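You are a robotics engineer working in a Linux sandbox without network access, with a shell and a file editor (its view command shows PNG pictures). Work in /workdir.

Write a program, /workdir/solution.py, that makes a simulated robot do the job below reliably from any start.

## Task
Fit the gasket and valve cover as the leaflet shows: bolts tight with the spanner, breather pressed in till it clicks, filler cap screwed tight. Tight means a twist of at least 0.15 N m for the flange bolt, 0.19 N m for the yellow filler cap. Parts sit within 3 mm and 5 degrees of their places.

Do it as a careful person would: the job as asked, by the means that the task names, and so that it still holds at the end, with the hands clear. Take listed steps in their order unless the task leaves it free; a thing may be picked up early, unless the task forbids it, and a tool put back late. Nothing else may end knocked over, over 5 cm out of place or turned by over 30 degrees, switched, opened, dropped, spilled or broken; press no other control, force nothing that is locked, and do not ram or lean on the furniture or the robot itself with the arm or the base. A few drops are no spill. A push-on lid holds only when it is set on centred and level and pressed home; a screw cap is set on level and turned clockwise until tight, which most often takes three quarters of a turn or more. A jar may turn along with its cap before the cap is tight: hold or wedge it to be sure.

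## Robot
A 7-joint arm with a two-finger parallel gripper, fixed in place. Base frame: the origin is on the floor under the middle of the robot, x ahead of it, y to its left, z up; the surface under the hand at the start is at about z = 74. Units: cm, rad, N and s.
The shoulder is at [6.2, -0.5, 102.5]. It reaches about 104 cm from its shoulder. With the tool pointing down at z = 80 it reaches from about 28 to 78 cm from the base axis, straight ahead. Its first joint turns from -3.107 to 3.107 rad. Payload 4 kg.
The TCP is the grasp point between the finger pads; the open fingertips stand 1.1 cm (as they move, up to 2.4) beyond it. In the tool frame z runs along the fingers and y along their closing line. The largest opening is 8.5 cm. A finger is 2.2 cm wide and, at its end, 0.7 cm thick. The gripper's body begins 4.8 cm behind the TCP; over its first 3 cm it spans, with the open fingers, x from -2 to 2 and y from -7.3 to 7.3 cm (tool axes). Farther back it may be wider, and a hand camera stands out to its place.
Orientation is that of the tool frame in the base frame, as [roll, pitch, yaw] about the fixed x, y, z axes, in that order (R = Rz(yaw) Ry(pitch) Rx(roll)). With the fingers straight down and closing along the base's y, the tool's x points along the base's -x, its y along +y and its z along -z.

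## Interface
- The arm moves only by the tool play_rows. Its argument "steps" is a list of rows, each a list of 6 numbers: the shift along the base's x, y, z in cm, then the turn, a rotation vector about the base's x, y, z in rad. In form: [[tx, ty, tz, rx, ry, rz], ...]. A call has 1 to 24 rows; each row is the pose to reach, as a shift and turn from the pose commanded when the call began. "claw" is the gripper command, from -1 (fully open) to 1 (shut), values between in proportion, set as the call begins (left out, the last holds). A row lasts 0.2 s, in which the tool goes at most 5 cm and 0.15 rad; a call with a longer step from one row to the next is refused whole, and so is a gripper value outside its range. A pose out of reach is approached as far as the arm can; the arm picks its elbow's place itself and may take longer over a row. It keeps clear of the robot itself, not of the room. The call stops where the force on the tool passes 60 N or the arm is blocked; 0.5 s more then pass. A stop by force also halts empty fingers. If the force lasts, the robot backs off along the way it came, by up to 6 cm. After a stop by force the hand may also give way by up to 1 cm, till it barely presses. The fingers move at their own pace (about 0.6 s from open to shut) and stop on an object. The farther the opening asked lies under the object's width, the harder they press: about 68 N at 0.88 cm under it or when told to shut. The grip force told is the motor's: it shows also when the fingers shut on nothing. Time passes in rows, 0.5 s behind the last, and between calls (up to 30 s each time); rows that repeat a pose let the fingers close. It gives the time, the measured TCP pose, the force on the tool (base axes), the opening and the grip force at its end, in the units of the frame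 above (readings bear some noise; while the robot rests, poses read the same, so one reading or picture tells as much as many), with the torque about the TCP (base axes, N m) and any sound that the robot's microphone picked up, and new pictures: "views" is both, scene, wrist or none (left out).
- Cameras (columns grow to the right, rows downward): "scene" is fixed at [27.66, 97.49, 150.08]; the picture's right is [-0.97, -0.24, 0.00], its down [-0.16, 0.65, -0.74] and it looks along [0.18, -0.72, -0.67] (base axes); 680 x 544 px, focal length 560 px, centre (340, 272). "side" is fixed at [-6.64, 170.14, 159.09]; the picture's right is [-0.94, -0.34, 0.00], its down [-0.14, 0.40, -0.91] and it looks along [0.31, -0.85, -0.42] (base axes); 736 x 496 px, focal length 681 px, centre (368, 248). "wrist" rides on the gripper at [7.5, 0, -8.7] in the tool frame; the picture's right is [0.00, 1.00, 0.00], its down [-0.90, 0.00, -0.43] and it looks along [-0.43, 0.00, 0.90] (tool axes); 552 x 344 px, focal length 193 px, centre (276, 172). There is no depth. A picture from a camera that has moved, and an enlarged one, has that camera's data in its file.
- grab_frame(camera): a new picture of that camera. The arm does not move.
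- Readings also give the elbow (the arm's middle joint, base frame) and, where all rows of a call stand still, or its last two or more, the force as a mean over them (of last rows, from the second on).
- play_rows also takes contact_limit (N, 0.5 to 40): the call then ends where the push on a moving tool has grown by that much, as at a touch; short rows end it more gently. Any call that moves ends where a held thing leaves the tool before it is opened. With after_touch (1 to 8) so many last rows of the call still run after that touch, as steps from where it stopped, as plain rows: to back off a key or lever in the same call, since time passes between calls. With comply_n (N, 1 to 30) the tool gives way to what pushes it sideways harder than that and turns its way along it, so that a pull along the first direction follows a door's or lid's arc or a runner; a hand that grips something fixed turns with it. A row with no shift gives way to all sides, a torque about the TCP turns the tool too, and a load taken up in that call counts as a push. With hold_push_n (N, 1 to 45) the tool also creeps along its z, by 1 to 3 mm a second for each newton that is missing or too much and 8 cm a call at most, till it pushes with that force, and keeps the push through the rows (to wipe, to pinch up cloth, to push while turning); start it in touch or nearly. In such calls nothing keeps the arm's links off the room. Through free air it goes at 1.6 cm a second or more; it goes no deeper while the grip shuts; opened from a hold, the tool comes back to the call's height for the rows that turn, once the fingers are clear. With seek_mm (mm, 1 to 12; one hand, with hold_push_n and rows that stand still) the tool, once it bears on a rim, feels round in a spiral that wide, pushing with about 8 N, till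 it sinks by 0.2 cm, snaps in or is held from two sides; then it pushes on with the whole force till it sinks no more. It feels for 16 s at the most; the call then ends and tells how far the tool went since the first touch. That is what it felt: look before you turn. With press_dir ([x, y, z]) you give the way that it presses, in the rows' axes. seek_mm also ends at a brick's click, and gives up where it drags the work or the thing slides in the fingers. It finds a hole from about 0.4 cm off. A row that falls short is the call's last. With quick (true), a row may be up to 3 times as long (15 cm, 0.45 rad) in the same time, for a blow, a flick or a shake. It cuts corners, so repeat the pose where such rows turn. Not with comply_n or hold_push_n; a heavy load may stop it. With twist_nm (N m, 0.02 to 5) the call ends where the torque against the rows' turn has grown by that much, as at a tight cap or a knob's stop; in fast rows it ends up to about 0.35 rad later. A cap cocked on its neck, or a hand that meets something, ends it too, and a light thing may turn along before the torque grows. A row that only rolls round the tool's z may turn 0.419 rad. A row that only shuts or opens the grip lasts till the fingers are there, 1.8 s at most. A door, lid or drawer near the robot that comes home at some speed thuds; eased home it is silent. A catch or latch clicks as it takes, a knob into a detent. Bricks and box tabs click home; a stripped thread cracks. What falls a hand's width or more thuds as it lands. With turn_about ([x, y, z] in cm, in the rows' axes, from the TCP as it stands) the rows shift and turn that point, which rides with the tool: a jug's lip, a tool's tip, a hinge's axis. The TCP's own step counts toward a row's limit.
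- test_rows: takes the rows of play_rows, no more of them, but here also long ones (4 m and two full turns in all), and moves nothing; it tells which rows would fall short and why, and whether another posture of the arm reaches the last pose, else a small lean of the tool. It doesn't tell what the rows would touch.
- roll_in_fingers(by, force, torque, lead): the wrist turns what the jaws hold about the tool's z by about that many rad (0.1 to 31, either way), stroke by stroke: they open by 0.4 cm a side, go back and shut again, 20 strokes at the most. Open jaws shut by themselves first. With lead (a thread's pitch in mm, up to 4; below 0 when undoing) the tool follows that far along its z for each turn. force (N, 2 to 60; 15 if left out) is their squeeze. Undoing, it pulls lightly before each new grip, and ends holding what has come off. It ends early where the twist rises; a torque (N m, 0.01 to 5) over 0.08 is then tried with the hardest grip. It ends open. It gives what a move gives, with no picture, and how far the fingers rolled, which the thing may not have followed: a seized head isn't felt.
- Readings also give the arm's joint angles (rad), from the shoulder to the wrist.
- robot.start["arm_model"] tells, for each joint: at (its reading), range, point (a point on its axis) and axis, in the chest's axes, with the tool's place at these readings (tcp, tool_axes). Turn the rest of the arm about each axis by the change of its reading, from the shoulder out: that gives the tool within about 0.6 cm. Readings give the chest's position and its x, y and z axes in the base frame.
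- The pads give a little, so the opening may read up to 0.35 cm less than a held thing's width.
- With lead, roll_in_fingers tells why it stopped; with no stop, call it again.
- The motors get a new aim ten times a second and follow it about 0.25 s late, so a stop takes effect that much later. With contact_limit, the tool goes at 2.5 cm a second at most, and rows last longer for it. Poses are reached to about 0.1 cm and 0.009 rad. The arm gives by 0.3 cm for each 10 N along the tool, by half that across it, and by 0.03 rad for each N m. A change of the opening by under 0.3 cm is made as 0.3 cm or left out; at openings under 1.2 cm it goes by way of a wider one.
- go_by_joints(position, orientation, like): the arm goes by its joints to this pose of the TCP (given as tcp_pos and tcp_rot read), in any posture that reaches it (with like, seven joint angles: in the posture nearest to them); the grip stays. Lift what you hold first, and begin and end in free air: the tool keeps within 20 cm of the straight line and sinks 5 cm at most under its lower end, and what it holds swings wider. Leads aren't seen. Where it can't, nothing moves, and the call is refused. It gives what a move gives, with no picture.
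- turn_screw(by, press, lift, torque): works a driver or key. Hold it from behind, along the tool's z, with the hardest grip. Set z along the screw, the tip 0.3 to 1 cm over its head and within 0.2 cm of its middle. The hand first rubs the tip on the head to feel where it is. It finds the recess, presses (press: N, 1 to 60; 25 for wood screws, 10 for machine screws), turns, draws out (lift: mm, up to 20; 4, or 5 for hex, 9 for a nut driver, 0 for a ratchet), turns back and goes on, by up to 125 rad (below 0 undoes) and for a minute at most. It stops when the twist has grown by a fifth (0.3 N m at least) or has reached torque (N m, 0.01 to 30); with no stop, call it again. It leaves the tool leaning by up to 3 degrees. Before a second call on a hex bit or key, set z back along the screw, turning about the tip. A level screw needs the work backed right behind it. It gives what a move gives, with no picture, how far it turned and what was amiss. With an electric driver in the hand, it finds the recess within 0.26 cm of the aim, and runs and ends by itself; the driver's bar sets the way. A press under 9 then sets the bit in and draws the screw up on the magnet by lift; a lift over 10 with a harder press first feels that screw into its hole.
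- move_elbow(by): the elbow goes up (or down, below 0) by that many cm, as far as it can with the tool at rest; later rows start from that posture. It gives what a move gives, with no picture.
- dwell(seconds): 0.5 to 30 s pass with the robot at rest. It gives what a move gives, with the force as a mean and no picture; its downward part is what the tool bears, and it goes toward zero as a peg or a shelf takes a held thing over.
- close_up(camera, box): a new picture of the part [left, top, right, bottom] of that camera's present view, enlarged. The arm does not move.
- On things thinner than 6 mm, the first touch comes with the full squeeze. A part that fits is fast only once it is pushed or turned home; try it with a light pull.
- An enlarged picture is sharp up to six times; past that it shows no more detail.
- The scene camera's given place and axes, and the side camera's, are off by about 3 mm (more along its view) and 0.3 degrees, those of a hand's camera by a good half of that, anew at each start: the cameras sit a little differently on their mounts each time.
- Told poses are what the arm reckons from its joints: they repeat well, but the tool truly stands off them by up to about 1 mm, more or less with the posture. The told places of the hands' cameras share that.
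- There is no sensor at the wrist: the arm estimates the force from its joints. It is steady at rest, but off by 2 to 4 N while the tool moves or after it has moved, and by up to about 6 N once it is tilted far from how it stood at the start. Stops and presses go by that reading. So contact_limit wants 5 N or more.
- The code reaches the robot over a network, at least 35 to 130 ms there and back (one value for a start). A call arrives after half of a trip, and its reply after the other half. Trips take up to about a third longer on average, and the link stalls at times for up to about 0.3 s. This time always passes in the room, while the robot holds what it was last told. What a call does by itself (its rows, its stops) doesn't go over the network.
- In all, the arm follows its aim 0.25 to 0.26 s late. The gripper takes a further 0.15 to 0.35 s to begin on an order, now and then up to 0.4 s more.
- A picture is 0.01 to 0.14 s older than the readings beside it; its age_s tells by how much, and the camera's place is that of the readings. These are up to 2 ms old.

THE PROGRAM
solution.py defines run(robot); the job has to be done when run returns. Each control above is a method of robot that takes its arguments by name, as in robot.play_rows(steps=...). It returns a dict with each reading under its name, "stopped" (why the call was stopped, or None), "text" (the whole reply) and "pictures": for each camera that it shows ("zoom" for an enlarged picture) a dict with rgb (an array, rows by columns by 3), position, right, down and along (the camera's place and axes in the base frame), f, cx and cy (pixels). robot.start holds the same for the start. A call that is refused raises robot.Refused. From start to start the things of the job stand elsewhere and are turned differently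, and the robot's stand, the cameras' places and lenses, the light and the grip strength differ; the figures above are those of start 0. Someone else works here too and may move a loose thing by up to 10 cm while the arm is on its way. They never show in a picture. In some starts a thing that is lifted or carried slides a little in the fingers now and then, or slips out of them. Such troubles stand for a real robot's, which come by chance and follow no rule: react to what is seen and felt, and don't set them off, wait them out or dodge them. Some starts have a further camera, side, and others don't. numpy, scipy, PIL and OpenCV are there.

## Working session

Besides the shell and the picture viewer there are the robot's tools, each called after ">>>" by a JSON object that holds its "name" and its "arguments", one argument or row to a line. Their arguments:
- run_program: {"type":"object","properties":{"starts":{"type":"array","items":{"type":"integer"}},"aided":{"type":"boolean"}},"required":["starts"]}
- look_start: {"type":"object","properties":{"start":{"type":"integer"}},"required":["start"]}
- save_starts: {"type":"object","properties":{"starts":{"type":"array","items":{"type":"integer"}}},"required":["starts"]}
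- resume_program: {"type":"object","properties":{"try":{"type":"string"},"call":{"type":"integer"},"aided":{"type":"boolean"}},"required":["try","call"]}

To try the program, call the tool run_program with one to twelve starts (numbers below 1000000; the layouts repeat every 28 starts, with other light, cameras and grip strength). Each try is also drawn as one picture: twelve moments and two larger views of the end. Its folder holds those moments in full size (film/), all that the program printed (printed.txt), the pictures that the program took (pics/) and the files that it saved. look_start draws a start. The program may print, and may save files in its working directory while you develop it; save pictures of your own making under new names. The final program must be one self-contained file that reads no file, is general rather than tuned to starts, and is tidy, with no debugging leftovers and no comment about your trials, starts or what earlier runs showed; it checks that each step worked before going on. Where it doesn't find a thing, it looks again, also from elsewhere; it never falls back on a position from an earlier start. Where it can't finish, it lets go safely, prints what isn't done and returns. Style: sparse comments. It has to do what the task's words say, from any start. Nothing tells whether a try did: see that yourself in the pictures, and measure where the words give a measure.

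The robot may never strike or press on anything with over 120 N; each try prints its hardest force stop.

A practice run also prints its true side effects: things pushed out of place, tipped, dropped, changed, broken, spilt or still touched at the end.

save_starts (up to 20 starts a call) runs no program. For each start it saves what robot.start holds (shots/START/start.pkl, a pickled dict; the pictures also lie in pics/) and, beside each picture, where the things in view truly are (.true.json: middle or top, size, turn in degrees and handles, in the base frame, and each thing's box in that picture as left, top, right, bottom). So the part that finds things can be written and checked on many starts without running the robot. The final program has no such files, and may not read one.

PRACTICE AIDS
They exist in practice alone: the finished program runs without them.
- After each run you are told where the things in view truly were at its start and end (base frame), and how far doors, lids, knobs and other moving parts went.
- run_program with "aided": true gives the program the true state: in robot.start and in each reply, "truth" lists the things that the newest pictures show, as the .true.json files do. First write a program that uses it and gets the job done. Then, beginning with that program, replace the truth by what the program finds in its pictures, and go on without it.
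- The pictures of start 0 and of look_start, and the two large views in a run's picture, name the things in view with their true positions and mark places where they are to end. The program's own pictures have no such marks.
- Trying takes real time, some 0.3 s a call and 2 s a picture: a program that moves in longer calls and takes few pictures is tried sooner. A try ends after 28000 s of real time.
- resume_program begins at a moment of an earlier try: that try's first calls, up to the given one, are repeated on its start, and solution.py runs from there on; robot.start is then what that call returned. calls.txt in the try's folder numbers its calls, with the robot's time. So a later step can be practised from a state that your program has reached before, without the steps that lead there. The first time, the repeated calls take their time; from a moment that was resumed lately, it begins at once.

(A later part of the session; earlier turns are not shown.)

```bash
cd /workdir; wc src/*; cat src/i_job.py
```

```text
   114    412   3504 src/a_base.py
   348   2028  15591 src/b_arm.py
   200   1236   9846 src/c_fit.py
   195   1375  11348 src/c_match.py
   204   1249   8688 src/d_parts.py
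   126    864   6466 src/e_see.py
   221   1532  12322 src/f_bench.py
   173   1400   9551 src/g_holds.py
   341   1849  16889 src/h_hand.py
   483   2616  23694 src/i_job.py
   114    829   7303 src/z_dev.py
  2519  15390 125202 total


# ---------------------------------------------------------------- the job

BOLT_TWIST, CAP_TWIST = 0.5, 0.6
BOLT_TIP = np.array([4.3, 0, 0])
THREAD, PITCH, CAP_PITCH = 0.55, 0.1, 0.4
HEX_TOP, HEX_ACROSS = 0.83, 0.98
JAW_HEIGHT, JAW_THICK = 0.88, 0.48
STANDOFF, ENGAGED = 2.0, 0.25
NOTCH = np.radians(5)


def jaws_of(pose, up):
    """The frame of a spanner's jaws, whichever side of it is up: x out of their mouth, z towards up."""
    return pose * flat(ORIGIN, JAW_ANGLE) * (Pose() if pose.R[:, 2] @ up > 0 else OVER)


def jaws_at(centre, slope, yaw, off):
    """The jaws drawn off a bolt's centre, the shaft rising by slope."""
    return flat(centre - off * heading(yaw), yaw).turned(np.cross(Z, heading(yaw)) * slope, centre)


def stroke_start(first, corner):
    """The earliest yaw of a swing at which the jaws fit a head that has a corner at that bearing."""
    return first + 0.05 - (first + 0.05 - corner) % (np.pi / 3)


class Job:
    def __init__(self, robot):
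        self.arm = Arm(robot)
        self.bench = Bench(self.arm)
        self.hand = Hand(self.arm, self.bench)
        self.spanner_way, self.corners, self.jaw_height, self.cap_turns = None, {}, JAW_HEIGHT, 0.0

    @property
    def mouths(self):
        return self.bench.fitted[cover][0](np.column_stack([BOLT_HOLES, np.full(len(BOLT_HOLES), BOSS_HEIGHT)]))

    def fix(self, part, thing, seat):
        self.bench.loose[part].remove(thing)
        self.bench.fitted[part].append(seat)

    def unfix(self, part, why):
        self.bench.lost[part] = self.bench.fitted[part].pop().p
        return Trouble("the %s %s" % (part.name, why))

    def seat(self, part):
        return self.bench.head.shifted(GASKET_THICK * Z * (part is cover))

    def seated(self, part):
        """Looks whether the gasket or the cover lies on its seat, and takes note."""
        bench, seat = self.bench, self.seat(part)
        bench.loose[part], bench.fitted[part] = [seat], []
        bench.lost.pop(part, None)
        views = bench.ear_views(seat.shifted(BOSS_HEIGHT * Z * (part is cover)))
        free = Fit(views, part.shape, seat, (0.5, 0.5, 0.3, 0.05, 0.05, 0.03), 0.5, finest=0.15).pose
        level = Fit(views, part.shape, flat(free.p, free.yaw).at_height(seat.p[2]), FLAT_FREEDOM, 0.2, finest=0.15)
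        say('laid', part.name, seat.inv() * free, seat.inv() * level.pose, level.quality, coloured(views, part, seat), part.apart(level.pose, seat), part.apart(free, level.pose), dev_err(part, level.pose), tru(part.name))  # DEV
        there = level.quality > 0.45 and coloured(views, part, level.pose) > 0.5
        if there and part.apart(level.pose, seat) < 0.25 and part.apart(free, level.pose) < 0.9:
            self.fix(part, seat, level.pose)
        return bool(bench.fitted[part])

    def fell_home(self, part):
        return np.linalg.norm((self.bench.lost.get(part, ORIGIN) - self.bench.head.p)[:2]) < 3 and self.seated(part)

    def lay_gasket(self):
        hand, seat = self.hand, self.seat(gasket)
        if self.fell_home(gasket):
            return
        hand.take(gasket, towards([seat.shifted(Z)]))
        hand.carry([seat.shifted(Z)])
        goal = seat * Pose(0.7 * Z, rot(np.cross(seat.inv()(self.arm.pose.p) * X, Z) * 0.013))
        hand.steer(goal.shifted(Z))
        hand.lower(goal, 6)
        hand.release(2.0)
        if not self.seated(gasket):
            raise Trouble("the gasket does not lie on its seat")

    def lay_cover(self):
        hand, seat = self.hand, self.seat(cover)
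        if self.fell_home(cover):
            return
        hand.take(cover, towards([seat]))
        hand.carry([seat])
        hand.steer(seat.shifted(Z))
        left = hand.lower(seat, 10)
        say('lower', left)  # DEV
        hand.release(hand.width + 2.2)
        if not self.seated(cover):
            raise Trouble("the cover does not lie on its seat")

    def stand_over(self, point, yaws, widths, skip, rise):
        """Brings the open fingers over point, as upright as the arm can; returns the pose with their tips on it."""
        arm, obstacles = self.arm, self.bench.obstacles(skip)
        back = np.cross(heading(bearing(point - SHOULDER)), Z)
        for lean in np.arange(0, 0.3, 0.02):
            poses = [down(point + Z * fingertip(widths[0]), yaw).turned(back * lean, point) for yaw in yaws]
            way = easiest(poses, Pose(), obstacles, widths, rise=rise)
            if way:
                say('over', lean, way[2])  # DEV
                arm.grip(widths[1])
                self.bench.go(way[1].shifted(rise * Z), way[2])
                return way[1]
        raise Trouble("the hand cannot get over a part")

    def feel_in(self):
        self.arm.play([self.arm.aim] * 3, hold_push_n=8, seek_mm=5, press_dir=[0, 0, -1])
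        last()  # DEV
        self.hand.check()

    def withdraw(self, width):
        """Lets go of an upright part and backs off it."""
        self.arm.grip(width)
        return self.hand.release(width, Z - 3 * self.arm.pose.R[:, 2])

    def insert_bolt(self, k):
        arm, bench, hand, mouth = self.arm, self.bench, self.hand, self.mouths[k]
        goals, standing = upright_at(mouth + 3.0 * Z), Pose(mouth + THREAD * Z, UPRIGHT)
        if np.linalg.norm((bench.lost.get(bolt, ORIGIN) - mouth)[:2]) < 3 and bench.look(mouth, 20):
            if Fit([arm.snap(mouth, margin=2.5)], BOLT_HEAD, standing, (0.4, 0.3, 0.3, 0.4, 0, 0), 0.4).quality > 0.5:
                del bench.lost[bolt]
                return bench.fitted[bolt].append(standing)
        hand.take(bolt, towards(goals, 2.0))
        goal = hand.carry(goals, 2.0, 3.0)
        hand.steer(goal.shifted(1.6 * Z), BOLT_TIP)
        say('aim', dev_err(bolt, hand.thing), (hand.thing(BOLT_TIP) - mouth))  # DEV
        if hand.lower(goal, 6, beyond=0) > 0.5:
            say('SEEK', hand.thing(BOLT_TIP) - mouth)  # DEV
            self.feel_in()
            if hand.thing.p[2] - goal.p[2] > 1.0 or np.linalg.norm((hand.thing.p - mouth)[:2]) > 0.7:
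                raise Trouble("the bolt did not go into its hole")
        self.fix(bolt, self.withdraw(2.6), standing)

    def run_down(self, k):
        """Turns a bolt in with a light grip, only as far as it runs freely."""
        arm, bolts, mouth = self.arm, self.bench.fitted[bolt], self.mouths[k]
        bolts[k] = Pose(mouth, UPRIGHT).at_height(bolts[k].p[2])
        pose = self.stand_over(bolts[k].p + 0.3 * Z, [bearing(mouth - SHOULDER) + 0.52], (HEX_ACROSS, 2.2), bolts[k], 2.0)
        upright, stops = pose.R[2, 2] < -0.9999, 0
        if arm.settle(pose, contact_limit=10):
            raise Trouble("the fingers did not get round the bolt's head")
        if arm.grip(HEX_ACROSS - 0.4) < HEX_ACROSS - 0.2:
            raise self.unfix(bolt, "does not stand in its hole")
        arm.grip(2.2)
        for _ in range(16 if upright else 60):
            twist = dict(torque=0.06, by=10.4 if upright else 1.05) if stops < 2 else dict(by=1.05)
            stop = arm.call("roll_in_fingers", force=7, lead=10 * PITCH, **twist)
            rolled = arm.reply["fingers rolled"]
            say('rolled', rolled, bool(stop))  # DEV
            sunk = min(rolled / (2 * np.pi) * PITCH, bolts[k].p[2] - mouth[2])
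            bolts[k], pose = bolts[k].shifted(-sunk * Z), pose.shifted(-sunk * Z)
            stops = stops + 1 if stop and rolled < 0.7 else int(bool(stop))
            if stops >= 2:
                arm.shift(2 * Z, contact_limit=25)
                if self.bolt_down(k):
                    bolts[k] = Pose(mouth, UPRIGHT)
                    return
            arm.settle(down(pose.p, arm.pose.yaw) if upright else pose, turn=0.14, contact_limit=25)
        raise Trouble("the bolt does not run down")

    def bolt_down(self, k):
        """Whether a bolt's flange is on its boss, by the turns it has made or else by its looks."""
        guess, boss = self.bench.fitted[bolt][k], self.mouths[k][2]
        if guess.p[2] < boss + 0.1:
            return True
        fit = Fit([self.arm.snap(guess.p, margin=2)], BOLT_HEAD, guess, (0.5, 0.06, 0.06, 0.4, 0, 0), 0.5)
        say('down?', guess.p[2] - boss, fit.pose.p[2] - boss, fit.quality)  # DEV
        return fit.pose.p[2] - boss < 0.4 * (guess.p[2] - boss)

    def fit_bolt(self, k):
        if len(self.bench.fitted[bolt]) == k:
            self.insert_bolt(k)
            if k == 0:
                self.seated(cover)
        if not self.bench.fitted[cover]:
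            self.lay_cover()
        self.run_down(k)

    def swing_of(self, k, held, obstacles):
        """The best stretch through which the spanner can turn a bolt, as (cost, slope, first yaw, last yaw); or None."""
        centre, tool = self.mouths[k] + JAW_HEIGHT * Z, jaws_of(held, -Z).inv()
        shaft = carried((tool * held).shifted(-0.23 * Z), balls(np.arange(-15.5, -1.9, 0.5), [-0.4, 0.4], [0], 0.38))
        swings = []
        for slope in (0.06, 0.13, 0.22):
            ways = []
            for yaw in np.arange(0, 2 * np.pi - 0.01, NOTCH):
                way = True
                for jaws in (jaws_at(centre, slope, yaw, off) for off in (0, STANDOFF)):
                    way = (way and obstacles.gaps(carried(jaws, shaft)).min() > 0
                           and ease(jaws * tool, obstacles, (1.0,), 2.0, 0.25))
                ways.append(way)
            for i, notches in product(range(len(ways)), (14, 13, 11, 9, 7, 5)):
                swing, first, end = (ways * 2)[i:i + notches + 1], (i + notches) * NOTCH, i * NOTCH
                if (all(swing) and np.abs(np.diff([way[1] for way in swing], axis=0)).max() < 1.2
                        and stroke_start(first, self.corners.get(k, first)) > end + 1.5 * NOTCH):
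                    cost = max(way[0] for way in swing) + 5 * slope + 14 - notches + 8 * (notches < 13)
                    swings.append((cost, slope, first, end))
            if swings and min(swings)[0] < 6:
                break
        return min(swings, default=None)

    def take_spanner(self, k):
        def onward(hold, obstacles):
            swings = [self.swing_of(n, hold.held, obstacles) for n in range(k, bolt.count)]
            return swings[0] and np.mean([swing[0] if swing else 25 for swing in swings])

        if self.spanner_way is None:
            self.spanner_way = sum((pose.R[:, 0] for pose in self.bench.loose[spanner]), ORIGIN)
        self.hand.take(spanner, onward)

    def return_spanner(self):
        bench, hand = self.bench, self.hand
        places = list(hand.free_places(spanner, None, None))
        if hand.part:
            hand.put_down([place for place in places if place.R[:, 0] @ self.spanner_way >= 0])
        for _ in range(3):
            thing = hand.locate(spanner, *bench.loose[spanner])
            if min(spanner.apart(thing, place) for place in places) < 2:
                return
            if not hand.move_aside(spanner, thing):
                hand.free(spanner, thing)
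        raise Trouble("the spanner is not back on its rest")

    def wielding(self, jaws):
        """The tool pose that puts the spanner's jaws there."""
        return jaws * jaws_of(self.hand.held, -Z).inv()

    def twist(self, centre):
        return self.arm.torque[2] + np.cross(self.arm.pose.p - centre, self.arm.force)[2] / 100

    def bring_spanner(self, k):
        """Brings the spanner's jaws before a bolt; returns their slope and the yaws between which they can swing."""
        hand = self.hand
        for _ in range(5):
            planned = hand.planned
            swing = hand.part and self.swing_of(k, planned, self.bench.obstacles())
            if not swing or spanner.apart(planned, hand.gripped) > 2.5:
                if hand.part:
                    hand.let_go()
                self.take_spanner(k)
                continue
            _, slope, first, end = swing
            say('swing', np.array(swing))  # DEV
            jaws = jaws_at(self.mouths[k] + self.jaw_height * Z, slope, (first + end) / 2, STANDOFF)
            goal = hand.hover([self.wielding(jaws) * hand.held], 0.0, 2.0)
            hand.watch()
            if hand.planned is planned and not hand.steer(goal):
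                return slope, first, end
        raise Trouble("the spanner cannot be brought to a bolt")

    def sight_bolt(self, k):
        """Sees the jaws and the bolt's head in one picture; returns the head's middle and the bearing of a corner."""
        hand, mouth = self.hand, self.mouths[k]
        for _ in range(2):
            hand.check()
            view = self.arm.snap([hand.thing.p, mouth + JAW_HEIGHT * Z], margin=1.4)
            head = Fit([view], BOLT_HEAD, Pose(mouth, UPRIGHT), (0, 0.3, 0.3, 0.3, 0, 0), 0.35)
            if hand.sight([view]) and head.quality > 0.4:
                return head.pose.p + self.jaw_height * Z, hexagon(view, head.pose.p + HEX_TOP * Z, HEX_ACROSS)
            hand.watch()
        raise Trouble("the spanner's jaws are not seen before the bolt")

    def feel_height(self, k, jaws, yaw):
        """Rests the jaws' tips on the bolt's boss, since pictures tell their height only roughly."""
        arm, hand, boss = self.arm, self.hand, self.mouths[k][2]
        tips, over = np.array([0.8, 0, -JAW_THICK]), jaws(yaw, 1.45)
        resting = self.wielding(over.shifted((boss - over(tips)[2]) * Z)) * hand.held
        arm.shift(0.7 * Z)
        hand.steer(resting.shifted(0.9 * Z))
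        hand.lower(resting, 6, beyond=0.5)
        touched = arm.pose
        arm.shift(0.5 * Z)
        arm.line(self.wielding(jaws(yaw, STANDOFF).shifted(0.2 * Z)))
        self.sight_bolt(k)
        self.jaw_height = JAW_HEIGHT - 0.05 + np.clip(jaws_of(touched * hand.held, Z)(tips)[2] - boss, -0.3, 0.5)
        say('felt', self.jaw_height)  # DEV

    def engage(self, jaws, yaw):
        """Slides the jaws onto the head, swaying them from side to side where they butt on it."""
        arm, home = self.arm, self.wielding(jaws(yaw, ENGAGED))
        self.hand.steer(self.wielding(jaws(yaw, 1.6)) * self.hand.held)
        for sway in (0, 0.2, -0.3, 0.4):
            if sway:
                pressed, aside = arm.pose.shifted(0.25 * heading(yaw)), sway * np.cross(Z, heading(yaw))
                arm.play([pressed.shifted(aside * np.sin(a)) for a in np.linspace(0, 2 * np.pi, 22)], contact_limit=20)
            arm.line(home, step=0.2, contact_limit=10)
            say('engage', sway, jaws(yaw, 0).R.T @ (arm.pose.p - home.p), arm.force)  # DEV
            self.hand.check()
            if np.linalg.norm(arm.pose.p - home.p) < 0.3:
                return True
        return False

    def stroke(self, jaws, yaw, end):
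        """Turns the bolt until it is tight or the swing ends; returns the yaw reached, and whether it is tight."""
        twists = [0.0] * 3
        for yaw in np.linspace(yaw, end, int((yaw - end) / NOTCH) + 2)[1:]:
            self.arm.play([self.wielding(jaws(yaw, ENGAGED))] * 3, twist_nm=0.8)
            twists.append(self.twist(jaws(yaw, 0).p))
            tight = max(np.mean(twists[-3:]), twists[-1] / (1.2 if yaw == end else 2)) >= BOLT_TWIST
            if tight:
                break
        say('stroke', np.degrees([yaw, end]), np.round(twists[3:], 2))  # DEV
        yaw += 0.02 + 0.08 * np.clip(twists[-1], 0, 1)
        self.arm.play([self.wielding(jaws(yaw, ENGAGED))] * 3)
        return yaw, tight

    def tighten(self, k):
        """Takes strokes until two in a row, each with the spanner set on anew, meet the full twist."""
        arm, hand = self.arm, self.hand
        planned, firm = False, 0
        for n in range(16):
            if planned is not hand.planned:
                slope, first, end = self.bring_spanner(k)
                planned, yaw = hand.planned, (first + end) / 2
            centre, self.corners[k] = self.sight_bolt(k)
            start = stroke_start(first, self.corners[k])
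            if start < end + 1.5 * NOTCH:
                planned = False
                arm.shift(2 * Z)
                continue
            back = np.r_[np.linspace(yaw, start, 14), start]
            if arm.play([self.wielding(jaws_at(centre, slope, a, STANDOFF)) for a in back]):
                hand.check()
                raise Trouble("the spanner was stopped beside the bolt")
            centre, corner = self.sight_bolt(k)
            yaw = start + np.clip(wrap(corner - start, np.pi / 3) / 2, -0.05, 0.05)
            say('hex', centre - self.mouths[k], np.degrees([start, yaw]))  # DEV
            jaws = partial(jaws_at, centre, slope)
            engaged = self.engage(jaws, yaw)
            if engaged:
                yaw, tight = self.stroke(jaws, yaw, end)
                firm = firm + 1 if tight else 0
            arm.line(self.wielding(jaws(yaw, STANDOFF)), step=0.4)
            if firm == 2:
                arm.shift(2 * Z)
                return
            if not engaged or not firm and n % 4 == 3 or DEV.get('feel'):  # DEV
                self.feel_height(k, jaws, yaw)  # DEV
                continue  # DEV
            if not engaged or not firm and n % 4 == 3:
                self.feel_height(k, jaws, yaw)
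        raise Trouble("the bolt did not come tight")

    def press(self):
        """Pushes down in small steps until the breather clicks or the push is as hard as it may be."""
        arm, start = self.arm, self.arm.force[2]
        for _ in range(20):
            if "snap" in arm.heard or arm.force[2] - start > 46 or arm.play([arm.aim.shifted(-0.15 * Z)] * 3):
                break
        say('pressed', arm.heard, arm.force[2] - start, tru('breather'))  # DEV
        arm.shift(Z * 0.012 * max(arm.force[2] - start, 0), step=0.2)

    def insert_breather(self):
        arm, hand = self.arm, self.hand
        goals = upright_at(self.bench.fitted[cover][0](GROMMET))
        hand.take(breather, towards(goals))
        goal = hand.carry(goals, rise=3.0)
        hand.steer(goal.shifted(1.6 * Z), 1.2 * X)
        say('aim', dev_err(breather, hand.thing))  # DEV
        arm.heard = ""
        if hand.lower(goal, 6) > 1.1:
            self.feel_in()
        say('left', hand.thing.p - goal.p)  # DEV
        if hand.thing.p[2] - goal.p[2] > 1.15 or np.linalg.norm((hand.thing.p - goal.p)[:2]) > 0.7:
            raise Trouble("the breather did not go into its grommet")
        self.press()
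        say("at", hand.thing.p - goal.p)  # DEV
        self.fix(breather, self.withdraw(hand.width + 1.4), goal)

    def fit_breather(self):
        """Presses the breather in from the grip, and from above where it has not clicked by then."""
        arm, fitted = self.arm, self.bench.fitted[breather]
        if not fitted:
            self.insert_breather()
        if "snap" in arm.heard and not DEV.get('top'):  # DEV
            return  # DEV
        arm.heard = ""  # DEV
        if "snap" not in arm.heard:
            tip = fitted[0](-3.4 * X)
            pose = self.stand_over(tip, bearing(tip - SHOULDER) + np.array([0, 1.5, -1.5]), (0, 0), fitted[0], 2.0)
            arm.line(pose.shifted(-0.4 * Z), step=0.15, contact_limit=8)
            if arm.pose.p[2] > pose.p[2] - 0.3:
                self.press()
            height = arm.pose.p[2] - pose.p[2]
            say('top press', height)  # DEV
            arm.shift(2 * Z)
            if "snap" not in arm.heard and not -0.25 < height < 0.12:
                raise self.unfix(breather, "did not click in")

    def set_cap(self):
        hand = self.hand
        goals = [flat(self.bench.fitted[cover][0](FILLER - 0.2 * Z), yaw) for yaw in np.arange(12) * np.pi / 6]
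        hand.take(cap, towards(goals, rise=2.0))
        goal = hand.carry(goals, rise=2.0)
        hand.steer(goal.shifted(0.7 * Z))
        left = hand.lower(goal, 6)
        say('aim', dev_err(cap, hand.thing), left)  # DEV
        self.fix(cap, hand.release(hand.width + 1.4, 2.8 * Z), goal)
        self.cap_turns = 0.0

    def wind_cap(self, sense):
        """Turns the cap by its rib through one stroke, clockwise for a sense of 1; returns whether it came tight."""
        arm, fitted, twist = self.arm, self.bench.fitted[cap], 0.0
        arm.roll_to(1.07 * sense + wrap(arm.roll - 1.07 * sense, np.pi))
        if abs(arm.grip(0) - 1.2) > 0.3:
            raise self.unfix(cap, "is not on its neck")
        start = arm.roll
        if arm.roll_to(-sense * np.pi / 2, **(dict(hold_push_n=6, twist_nm=0.5) if sense > 0 else {})):
            last()  # DEV
            for _ in range(8):
                arm.play([arm.aim.turned(-0.02 * Z)] * 3)
                twist = arm.torque[2]
                if twist >= CAP_TWIST:
                    break
            arm.play([arm.pose] * 2)
        last(); say('wound', start - arm.roll, float(twist), tru('cap'))  # DEV
        self.cap_turns += (start - arm.roll) / (2 * np.pi)
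        height = self.bench.fitted[cover][0](FILLER)[2] - 0.25 - CAP_PITCH * np.clip(self.cap_turns, 0, 1.5)
        fitted[0] = flat(arm.pose.p, arm.pose.yaw).at_height(height)
        arm.grip(5.6)
        arm.line(down(fitted[0].p + (2.35 + fingertip(1.2)) * Z, arm.aim.yaw))
        return twist >= CAP_TWIST

    def fit_cap(self):
        arm, fitted = self.arm, self.bench.fitted[cap]
        if not fitted:
            self.set_cap()
        first = bearing(fitted[0].p - SHOULDER) + 1.07
        yaw = first + wrap(fitted[0].yaw - first, np.pi)
        if arm.settle(self.stand_over(fitted[0].p + 2.35 * Z, [yaw], (1.2, 5.6), fitted[0], 1.8), contact_limit=10):
            raise self.unfix(cap, "does not sit level")
        if not any(self.wind_cap(1) for _ in range(7)):
            raise self.unfix(cap, "does not come tight")
        if self.cap_turns < 0.5:
            for _ in range(3):
                self.wind_cap(-1)
            raise self.unfix(cap, "went on askew")
        arm.shift(2.2 * Z)

    def stand_clear(self):
        self.bench.look(self.bench.top([-10, 0, 0]), 42, self.bench.head.yaw)

    def steps(self):
        bolts = range(bolt.count)
        return ([("find the cylinder head", self.bench.find_head), ("find the parts", self.bench.survey),
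                 ("lay the gasket", self.lay_gasket), ("lay the cover", self.lay_cover)]
                + [("put in bolt %d" % (k + 1), partial(self.fit_bolt, k)) for k in bolts]
                + [("tighten bolt %d" % (k + 1), partial(self.tighten, k)) for k in bolts]
                + [("put the spanner back", self.return_spanner), ("press the breather in", self.fit_breather),
                   ("screw the filler cap on", self.fit_cap)])

    def attempt(self, name, step, tries=8):
        """Does a step, getting clear and beginning it anew after each mishap; returns whether it was done."""
        while tries > 0:
            for action in (step, self.hand.let_go):
                try:
                    action()
                except (Trouble, self.arm.robot.Refused) as trouble:
                    print("%s: %s" % (name, trouble))
                    dev_trouble(name, trouble)  # DEV
                    tries -= 4 if isinstance(trouble, Missing) else 1
                else:
                    if action is step:
                        return True
        return False


def run(robot):
    robot = DevRobot(robot)  # DEV
    job = Job(robot)
    steps = job.steps()
    steps = dev_steps(job, steps)  # DEV
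    undone, halted = [], False
    for name, step in steps:
        if halted or not job.attempt(name, step):
            undone.append(name)
            halted = halted or "spanner" not in name or job.hand.part is not None
    if job.bench.leaflet and job.hand.part is None:
        job.attempt("stand clear", job.stand_clear)
    print("Not done: " + ", ".join(undone) if undone else "Done.")
    dev_end(undone)  # DEV
```

```bash
cd /workdir; cat src/h_hand.py
```

```text
# ---------------------------------------------------------------- taking and setting down

def cloud(points, spacing, radius, margin=0.0):
    """Spheres that fill the box round points, widened by margin."""
    low, high = points.min(0) - margin * (X + Y), points.max(0) + margin * (X + Y)
    return balls(*[np.linspace(a, b, int(np.ceil((b - a) / spacing)) + 1) for a, b in zip(low, high)], radius)


def opened(width, room=1.4):
    return width, min(width + room, FULLY_OPEN)


def towards(goals, room=1.4, rise=HOVER):
    """What it costs a hold to bring its part to one of the goals and to open there by room."""
    def onward(hold, obstacles):
        way = easiest(goals, hold.held, obstacles, opened(hold.width, room), rise=rise)
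        return way and way[0]

    return onward


def remembered(onward):
    memo = {}

    def cost(hold, obstacles):
        key = tuple(np.round(hold.held(np.eye(3)).ravel(), 1))
        if key not in memo:
            memo[key] = onward(hold, obstacles)
        return memo[key]

    return cost


def laid(part, places, held, width):
    """The places, tipped as far as the hand's lean demands and raised till part and fingers clear the bench."""
    result = []
    for place in places:
        fingers = (place * held.inv()).R[:, 2]
        excess = np.arccos(np.clip(-fingers[2], -1, 1)) - 0.87
        if excess > (1.5 if part.size < 10 else 0.4 * part.round):
            continue
        place = place.turned(unit(np.cross(Z, fingers)) * excess) if excess > 0 else place
        tips = carried(place * held.inv(), np.vstack([hand_spheres(round(w, 1)) for w in opened(width)]))
        lowest = min(place(part.shape.points)[:, 2].min(), (tips[:, 2] - tips[:, 3]).min() - 0.06)
        result.append(place if part is spanner else place.shifted((TABLE - lowest) * Z))
    return result


class Hand:
    def __init__(self, arm, bench):
        self.arm, self.bench = arm, bench
        self.part = self.width = self.held = self.gripped = self.planned = self.likeness = self.origin = None
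        self.blocked = []

    @property
    def thing(self):
        return self.arm.pose * self.held

    def holds(self, part, thing):
        """The part's holds, but for those that have just failed."""
        marks = 5 * np.eye(3)
        return [hold for hold in HOLDS[part]
                if all(np.abs(thing(hold.tool(marks)) - tool(marks)).max() > 0.7 for tool in self.blocked)]

    def locate(self, part, guess=None):
        """Where a loose part lies. It is shifted first if it lies so that it cannot be made out or gripped."""
        bench = self.bench
        try:
            thing = bench.locate(part, guess)
        except Askew:
            thing = bench.loose[stick][0]
            bench.lost[part] = (self.move_aside(stick, thing) or self.free(stick, thing)).p
            raise
        return thing if len(self.blocked) < 3 else bench.locate(part, self.free(part, thing))

    def take(self, part, onward):
        """Picks up a part in a hold that onward accepts, first moving it to a better place if need be."""
        bench, onward = self.bench, remembered(onward)

        def direct(thing, obstacles, count=None):
            holds = (h for h in self.holds(part, thing) if h.direct and not (count and onward(h, obstacles) is None))
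            return choose_hold(islice(holds, count), thing, obstacles, onward)

        def effort(thing):
            obstacles = bench.obstacles(thing)
            choice = direct(thing, obstacles)
            return choice[0] if choice else 51 - within_grasp(part, thing, obstacles)

        thing = None if part in bench.lost else min(bench.loose[part], key=effort, default=None)
        for _ in range(5):
            thing = self.locate(part, thing)
            choice = direct(thing, bench.obstacles(thing))
            if choice:
                return self.grasp(part, thing, *choice[1:])
            thing = self.move_aside(part, thing, partial(direct, count=12)) or self.free(part, thing)
        raise Trouble("the %s cannot be taken as it is needed" % part.name)

    def free_places(self, part, near, obstacles):
        top, middle, rest = self.bench.top, part.shape.middle * (X + Y), part.rests[0]
        if part is spanner:
            yield from part.twins(top * flat([*SPANNER_REST, -TABLE], -np.pi / 2) * rest.shifted(-middle))
            return
        lying = rest.shifted(Z * (TABLE - rest(part.shape.points)[:, 2].min()) - middle)
        footprint = cloud(lying(part.shape.points) * (X + Y) + Z * (TABLE + 0.4), 1.0, 0.3, 1.2 if part.large else 3.5)
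        spots = [top([x, y, -TABLE]) for x in range(-16, 9, 3) for y in range(-50, 51, 3)]
        spots.sort(key=lambda p: np.linalg.norm((p - near)[:2]) + 2 * abs(np.linalg.norm((p - SHOULDER)[:2]) - 54))
        for p in spots:
            if obstacles.gaps(np.r_[p + Z * (TABLE + 7.1), 7.0][None]) > 0:
                for yaw in np.arange(12) * np.pi / 6:
                    if obstacles.gaps(carried(flat(p, yaw), footprint)).min() > 0:
                        yield flat(p, yaw) * lying

    def move_aside(self, part, thing, suits=lambda *_: True):
        """Lays a part down in a free place that suits; returns where, or None if it cannot be reached."""
        obstacles = self.bench.obstacles(thing)
        places = list(islice((p for p in self.free_places(part, thing.p, obstacles) if suits(p, obstacles)), 24))
        onward = remembered(lambda hold, _: towards(laid(part, places, hold.held, hold.width))(hold, obstacles))
        choose = partial(choose_hold, self.holds(part, thing), thing, obstacles, onward)
        choice = choose() or choose(clearance=-0.12)
        say('aside', part.name, len(places), bool(choice), (self.bench.top.inv() * thing).p)  # DEV
        if not choice:
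            return None
        self.grasp(part, thing, *choice[1:])
        return self.put_down(places)

    def free(self, part, thing):
        """Draws a part that cannot be gripped into the open, or moves a neighbour away; returns where it then lies."""
        bench, spheres = self.bench, carried(thing, part.specks)
        dev_mark(DEV['job'], 'stuck')  # DEV
        near = [(other, pose) for other in PARTS for pose in bench.loose[other]
                if pose is not thing and Boxes(other.boxes(pose)).gaps(spheres).min() < 3]
        drags = list(self.drags(part, thing))
        enough = (drag for drag in sorted(drags, key=lambda drag: round(abs(np.linalg.norm(drag[0]) - 7)))
                  if within_grasp(part, thing.shifted(drag[0]), bench.obstacles(thing)))
        for drag in islice(enough, 1):
            return self.drag(part, thing, *drag)
        if any(self.move_aside(other, bench.locate(other, pose)) for other, pose in near):
            return thing
        if not drags:
            raise Trouble("the %s cannot be reached" % part.name)
        return self.drag(part, thing, *drags[0])

    def drags(self, part, thing):
        """The ways to draw a part towards open bench, best first, as (shift, tool pose, posture above it)."""
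        obstacles, middle = self.bench.obstacles(thing), thing(part.shape.middle)
        outwards = unit(next(self.free_places(part, middle, obstacles)).p - middle)

        def room(shift):
            return obstacles.gaps(carried(thing.shifted(shift), part.specks), first=1)

        def merit(shift):
            far = max(np.linalg.norm((middle + shift - SHOULDER)[:2]) - 64, 0)
            return np.minimum(room(shift), 6).mean() + 0.3 * shift @ outwards - far

        def clear(shift):
            edge = [self.bench.top.inv()(p)[0] for p in (middle, middle + shift)]
            least = min(room(t * shift).min() for t in np.linspace(0, 1, 16))
            return edge[1] > min(edge[0], -21) and least > min(room(ORIGIN).min(), 0) - 0.15

        spots = thing(part.skin[part.normals @ thing.R[2] > 0.8])
        spots = spots[np.linalg.norm(spots - middle, axis=1).argsort()][::len(spots) // 4 + 1]
        starts = [pose for pose in touches(spots) if ease(pose, obstacles, (0,), clearance=-0.3)]
        starts = starts[:15] + starts[15::len(starts) // 25 + 1]
        shifts = (d * heading(k * np.pi / 12) for d in (2.5, 5, 10, 15) if d < part.size + 2 for k in range(24))
        for shift in sorted(filter(clear, shifts), key=merit, reverse=True):
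            for pose in (start.shifted(-0.5 * unit(shift) * part.round) for start in starts):
                if all(ease(pose.shifted(t * shift), obstacles, (0,), clearance=-0.5) for t in (1, 0.67, 0.33, 0)):
                    yield shift, pose, ease(pose, obstacles, (0,), clearance=-0.5)[1]
                    break

    def drag(self, part, thing, shift, pose, q):
        """Slides a part along under the shut fingertips; returns where to."""
        arm, loose = self.arm, self.bench.loose[part]
        say('rake', part.name, shift, pose.R[:, 2])  # DEV
        arm.grip(0)
        self.bench.go(pose.shifted(HOVER * way_out(pose)), q)
        arm.line(pose.shifted(0.7 * Z), contact_limit=10)
        arm.shift(-1.7 * Z, step=0.15, contact_limit=6)
        last()  # DEV
        arm.shift(shift, step=0.22, hold_push_n=8, press_dir=[0, 0, -1], contact_limit=25)
        last()  # DEV
        arm.shift(HOVER * way_out(pose), contact_limit=25)
        arm.grip(3)
        loose.remove(thing)
        loose.append(thing.shifted(shift))
        self.blocked = []
        return loose[-1]

    def confirm(self, part, thing):
        """A last look at a part from just above it; returns its pose as seen from there."""
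        fit = Fit(self.bench.pictures(part, thing), part.shape.moved(Pose(R=thing.R)), Pose(thing.p), FLAT_FREEDOM, 0.4)
        now = fit.pose * Pose(R=thing.R)
        say('hover', thing.inv() * now, fit.quality)  # DEV
        if fit.quality < 0.3 or part.apart(now, thing) > (0.8 if part.large else 0.45):
            raise Trouble("the %s is no longer where it was" % part.name)
        return Pose(now.p, thing.R) if part.round and abs(thing.R[2, 0]) > 0.8 else now

    def grasp(self, part, thing, hold, q):
        arm, bench, up = self.arm, self.bench, HOVER * way_out(thing * hold.tool)
        arm.grip(hold.gape)
        bench.go((thing * hold.tool).shifted(up), q)
        say('grasp', part.name, HOLDS[part].index(hold), hold.cost, hold.gape, hold.tool)  # DEV
        now = thing if part is stick else self.confirm(part, thing)
        goal = now * hold.tool
        arm.settle(goal, contact_limit=10)
        self.blocked.append(goal)
        if np.linalg.norm(arm.pose.p - goal.p) < 0.25:
            spare = arm.pose(Z * fingertip(hold.width))[2] - TABLE
            if part in (gasket, spanner) and spare < 0.25:
                arm.shift(-(spare + 0.05) * Z)
            arm.grip(hold.width - 0.35 if part is gasket else 0)
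        if abs(arm.opening - hold.width) > (0.5 if part is stick else 0.3):
            last()  # DEV
            arm.grip(hold.gape)
            arm.shift(up)
            raise Trouble("the %s was not gripped" % part.name)
        bench.loose[part].remove(thing)
        self.part, self.width, self.origin, self.blocked, arm.dropped = part, arm.opening, now, [], False
        self.held = self.gripped = hold.held.shifted(arm.pose.inv()(goal.p) * (X + Z))
        self.planned = hold.held
        self.likeness = None if part.large or part is stick else Likeness(self.picture(), part.shape.placed(self.thing))
        caught = arm.lift(goal.shifted(up), step=0.8, contact_limit=25)
        self.check()
        if caught:
            arm.line(goal, contact_limit=25)
            self.release(hold.gape, up)
            self.blocked.append(goal)
            raise Trouble("the %s does not come free" % part.name)

    def check(self):
        arm, part = self.arm, self.part
        if arm.dropped or arm.opening < 0.15:
            self.part, self.bench.lost[part] = None, self.thing(part.shape.middle)
            raise Trouble("the %s slipped out of the fingers" % part.name)
        if abs(arm.opening - self.width) > 0.35:
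            self.width = arm.opening
            raise Trouble("the %s has shifted in the fingers" % part.name)

    def picture(self):
        return self.arm.snap((self.arm.pose * self.gripped)(self.part.shape.points), margin=1.2)

    def follow(self, held):
        """Takes note of where the part now sits in the hand; plans are made anew only after a real slide."""
        say('follow', self.held.inv() * held, dev_err(self.part, self.arm.pose * held, self.arm.pose))  # DEV
        self.held = held
        change = self.planned * held.inv()
        if np.linalg.norm(change.p) > 0.4 or np.linalg.norm(rotvec(change.R)) > 0.06:
            self.planned = held

    def sight(self, views):
        """Fits the held part, which can slide and pitch between the pads; returns whether it was seen well."""
        pads = Pose(Z * (fingertip(self.arm.opening) - 0.5))
        shape, freedom, reach, needed = self.part.shape, (0.6, 0.04, 0.4, 0.02, 0.2, 0.02), 0.6, 0.4
        if self.part is spanner:
            shape, freedom, reach, needed = Shape(JAWS, any_edge), (0.4, 0.03, 0.04, 0.01, 0.1, 0.01), 0.3, 0.7
            pads.R = self.held.R
        fit = Fit(views, shape.moved(pads.inv() * self.held), self.arm.pose * pads, freedom, reach)
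        say('sight', fit.quality)  # DEV
        if fit.quality > needed:
            self.follow(self.arm.pose.inv() * fit.pose * pads.inv() * self.held)
        return fit.quality > needed

    def watch(self):
        """Follows any slide of the part in the fingers."""
        self.check()
        if self.part.large:
            if not self.sight(self.bench.pictures(self.part, self.thing)):
                raise Trouble("the %s has turned in the fingers" % self.part.name)
        elif self.part is not spanner or not self.sight([self.arm.snap(self.thing.p, margin=2.2)]):
            self.follow(self.likeness.slide(self.picture()) * self.gripped)

    def carry(self, goals, room=1.4, rise=HOVER):
        """Brings the part over the goal that is easiest to reach, and returns that goal."""
        for _ in range(4):
            planned = self.planned
            goal = self.hover(goals, room, rise)
            self.watch()
            if self.planned is planned:
                return goal
        raise Trouble("the %s keeps sliding in the fingers" % self.part.name)

    def hover(self, goals, room=1.4, rise=HOVER):
        way = easiest(goals, self.planned, self.bench.obstacles(), opened(self.width, room), rise=rise, clearance=-0.05)
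        if not way:
            raise Trouble("the %s cannot be brought to its place" % self.part.name)
        _, goal, q = way
        tool, load = goal * self.planned.inv(), carried(self.held, cloud(self.part.shape.points, 3.0, 0.1))
        try:
            self.bench.go(tool.shifted(rise * way_out(tool)), q, load)
        finally:
            self.check()
        return goal

    def steer(self, goal, point=ORIGIN):
        """Brings the part to goal, most exactly at its point."""
        stop = self.arm.settle(goal * self.held.inv(), self.held(point), contact_limit=10)
        self.check()
        return stop

    def lower(self, goal, force, beyond=0.4):
        """Lowers the part until it bears on something; returns how far above goal that is."""
        for _ in range(2):
            before = self.thing.p[2] - goal.p[2]
            self.arm.shift(-(before + beyond) * Z, step=0.15, contact_limit=force)
            self.check()
            left = self.thing.p[2] - goal.p[2]
            if left < 0.3:
                break
        return left

    def release(self, width, away=HOVER * Z):
        """Lets go and draws back; returns where the part was left."""
        part, thing, self.part = self.part, self.part.plain(self.thing), None
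        self.bench.loose[part].append(thing)
        self.arm.grip(min(width, FULLY_OPEN))
        self.arm.shift(away, step=0.8, contact_limit=25)
        return thing

    def put_down(self, places):
        goal = self.hover(laid(self.part, places, self.planned, self.width))
        if self.likeness:
            self.watch()
        self.steer(goal.shifted(0.7 * Z))
        self.lower(goal, 8, beyond=0.15)
        return self.release(self.width + 1.4)

    def let_go(self):
        """Gets clear after a mishap, laying down whatever is still held."""
        arm = self.arm
        if self.part is None and arm.reply["finger_force"] > 5:
            arm.grip(min(arm.opening + 1.2, FULLY_OPEN))
        arm.shift(3 * Z, contact_limit=25)
        for _ in range(2):
            if self.part:
                with suppress(Trouble):
                    self.put_down(list(islice(self.free_places(self.part, self.origin.p, self.bench.obstacles()), 60)))
        if self.part:
            arm.shift((TABLE - self.thing.p[2]) * Z, step=0.4, contact_limit=8)
            self.release(self.width + 1.4)
```

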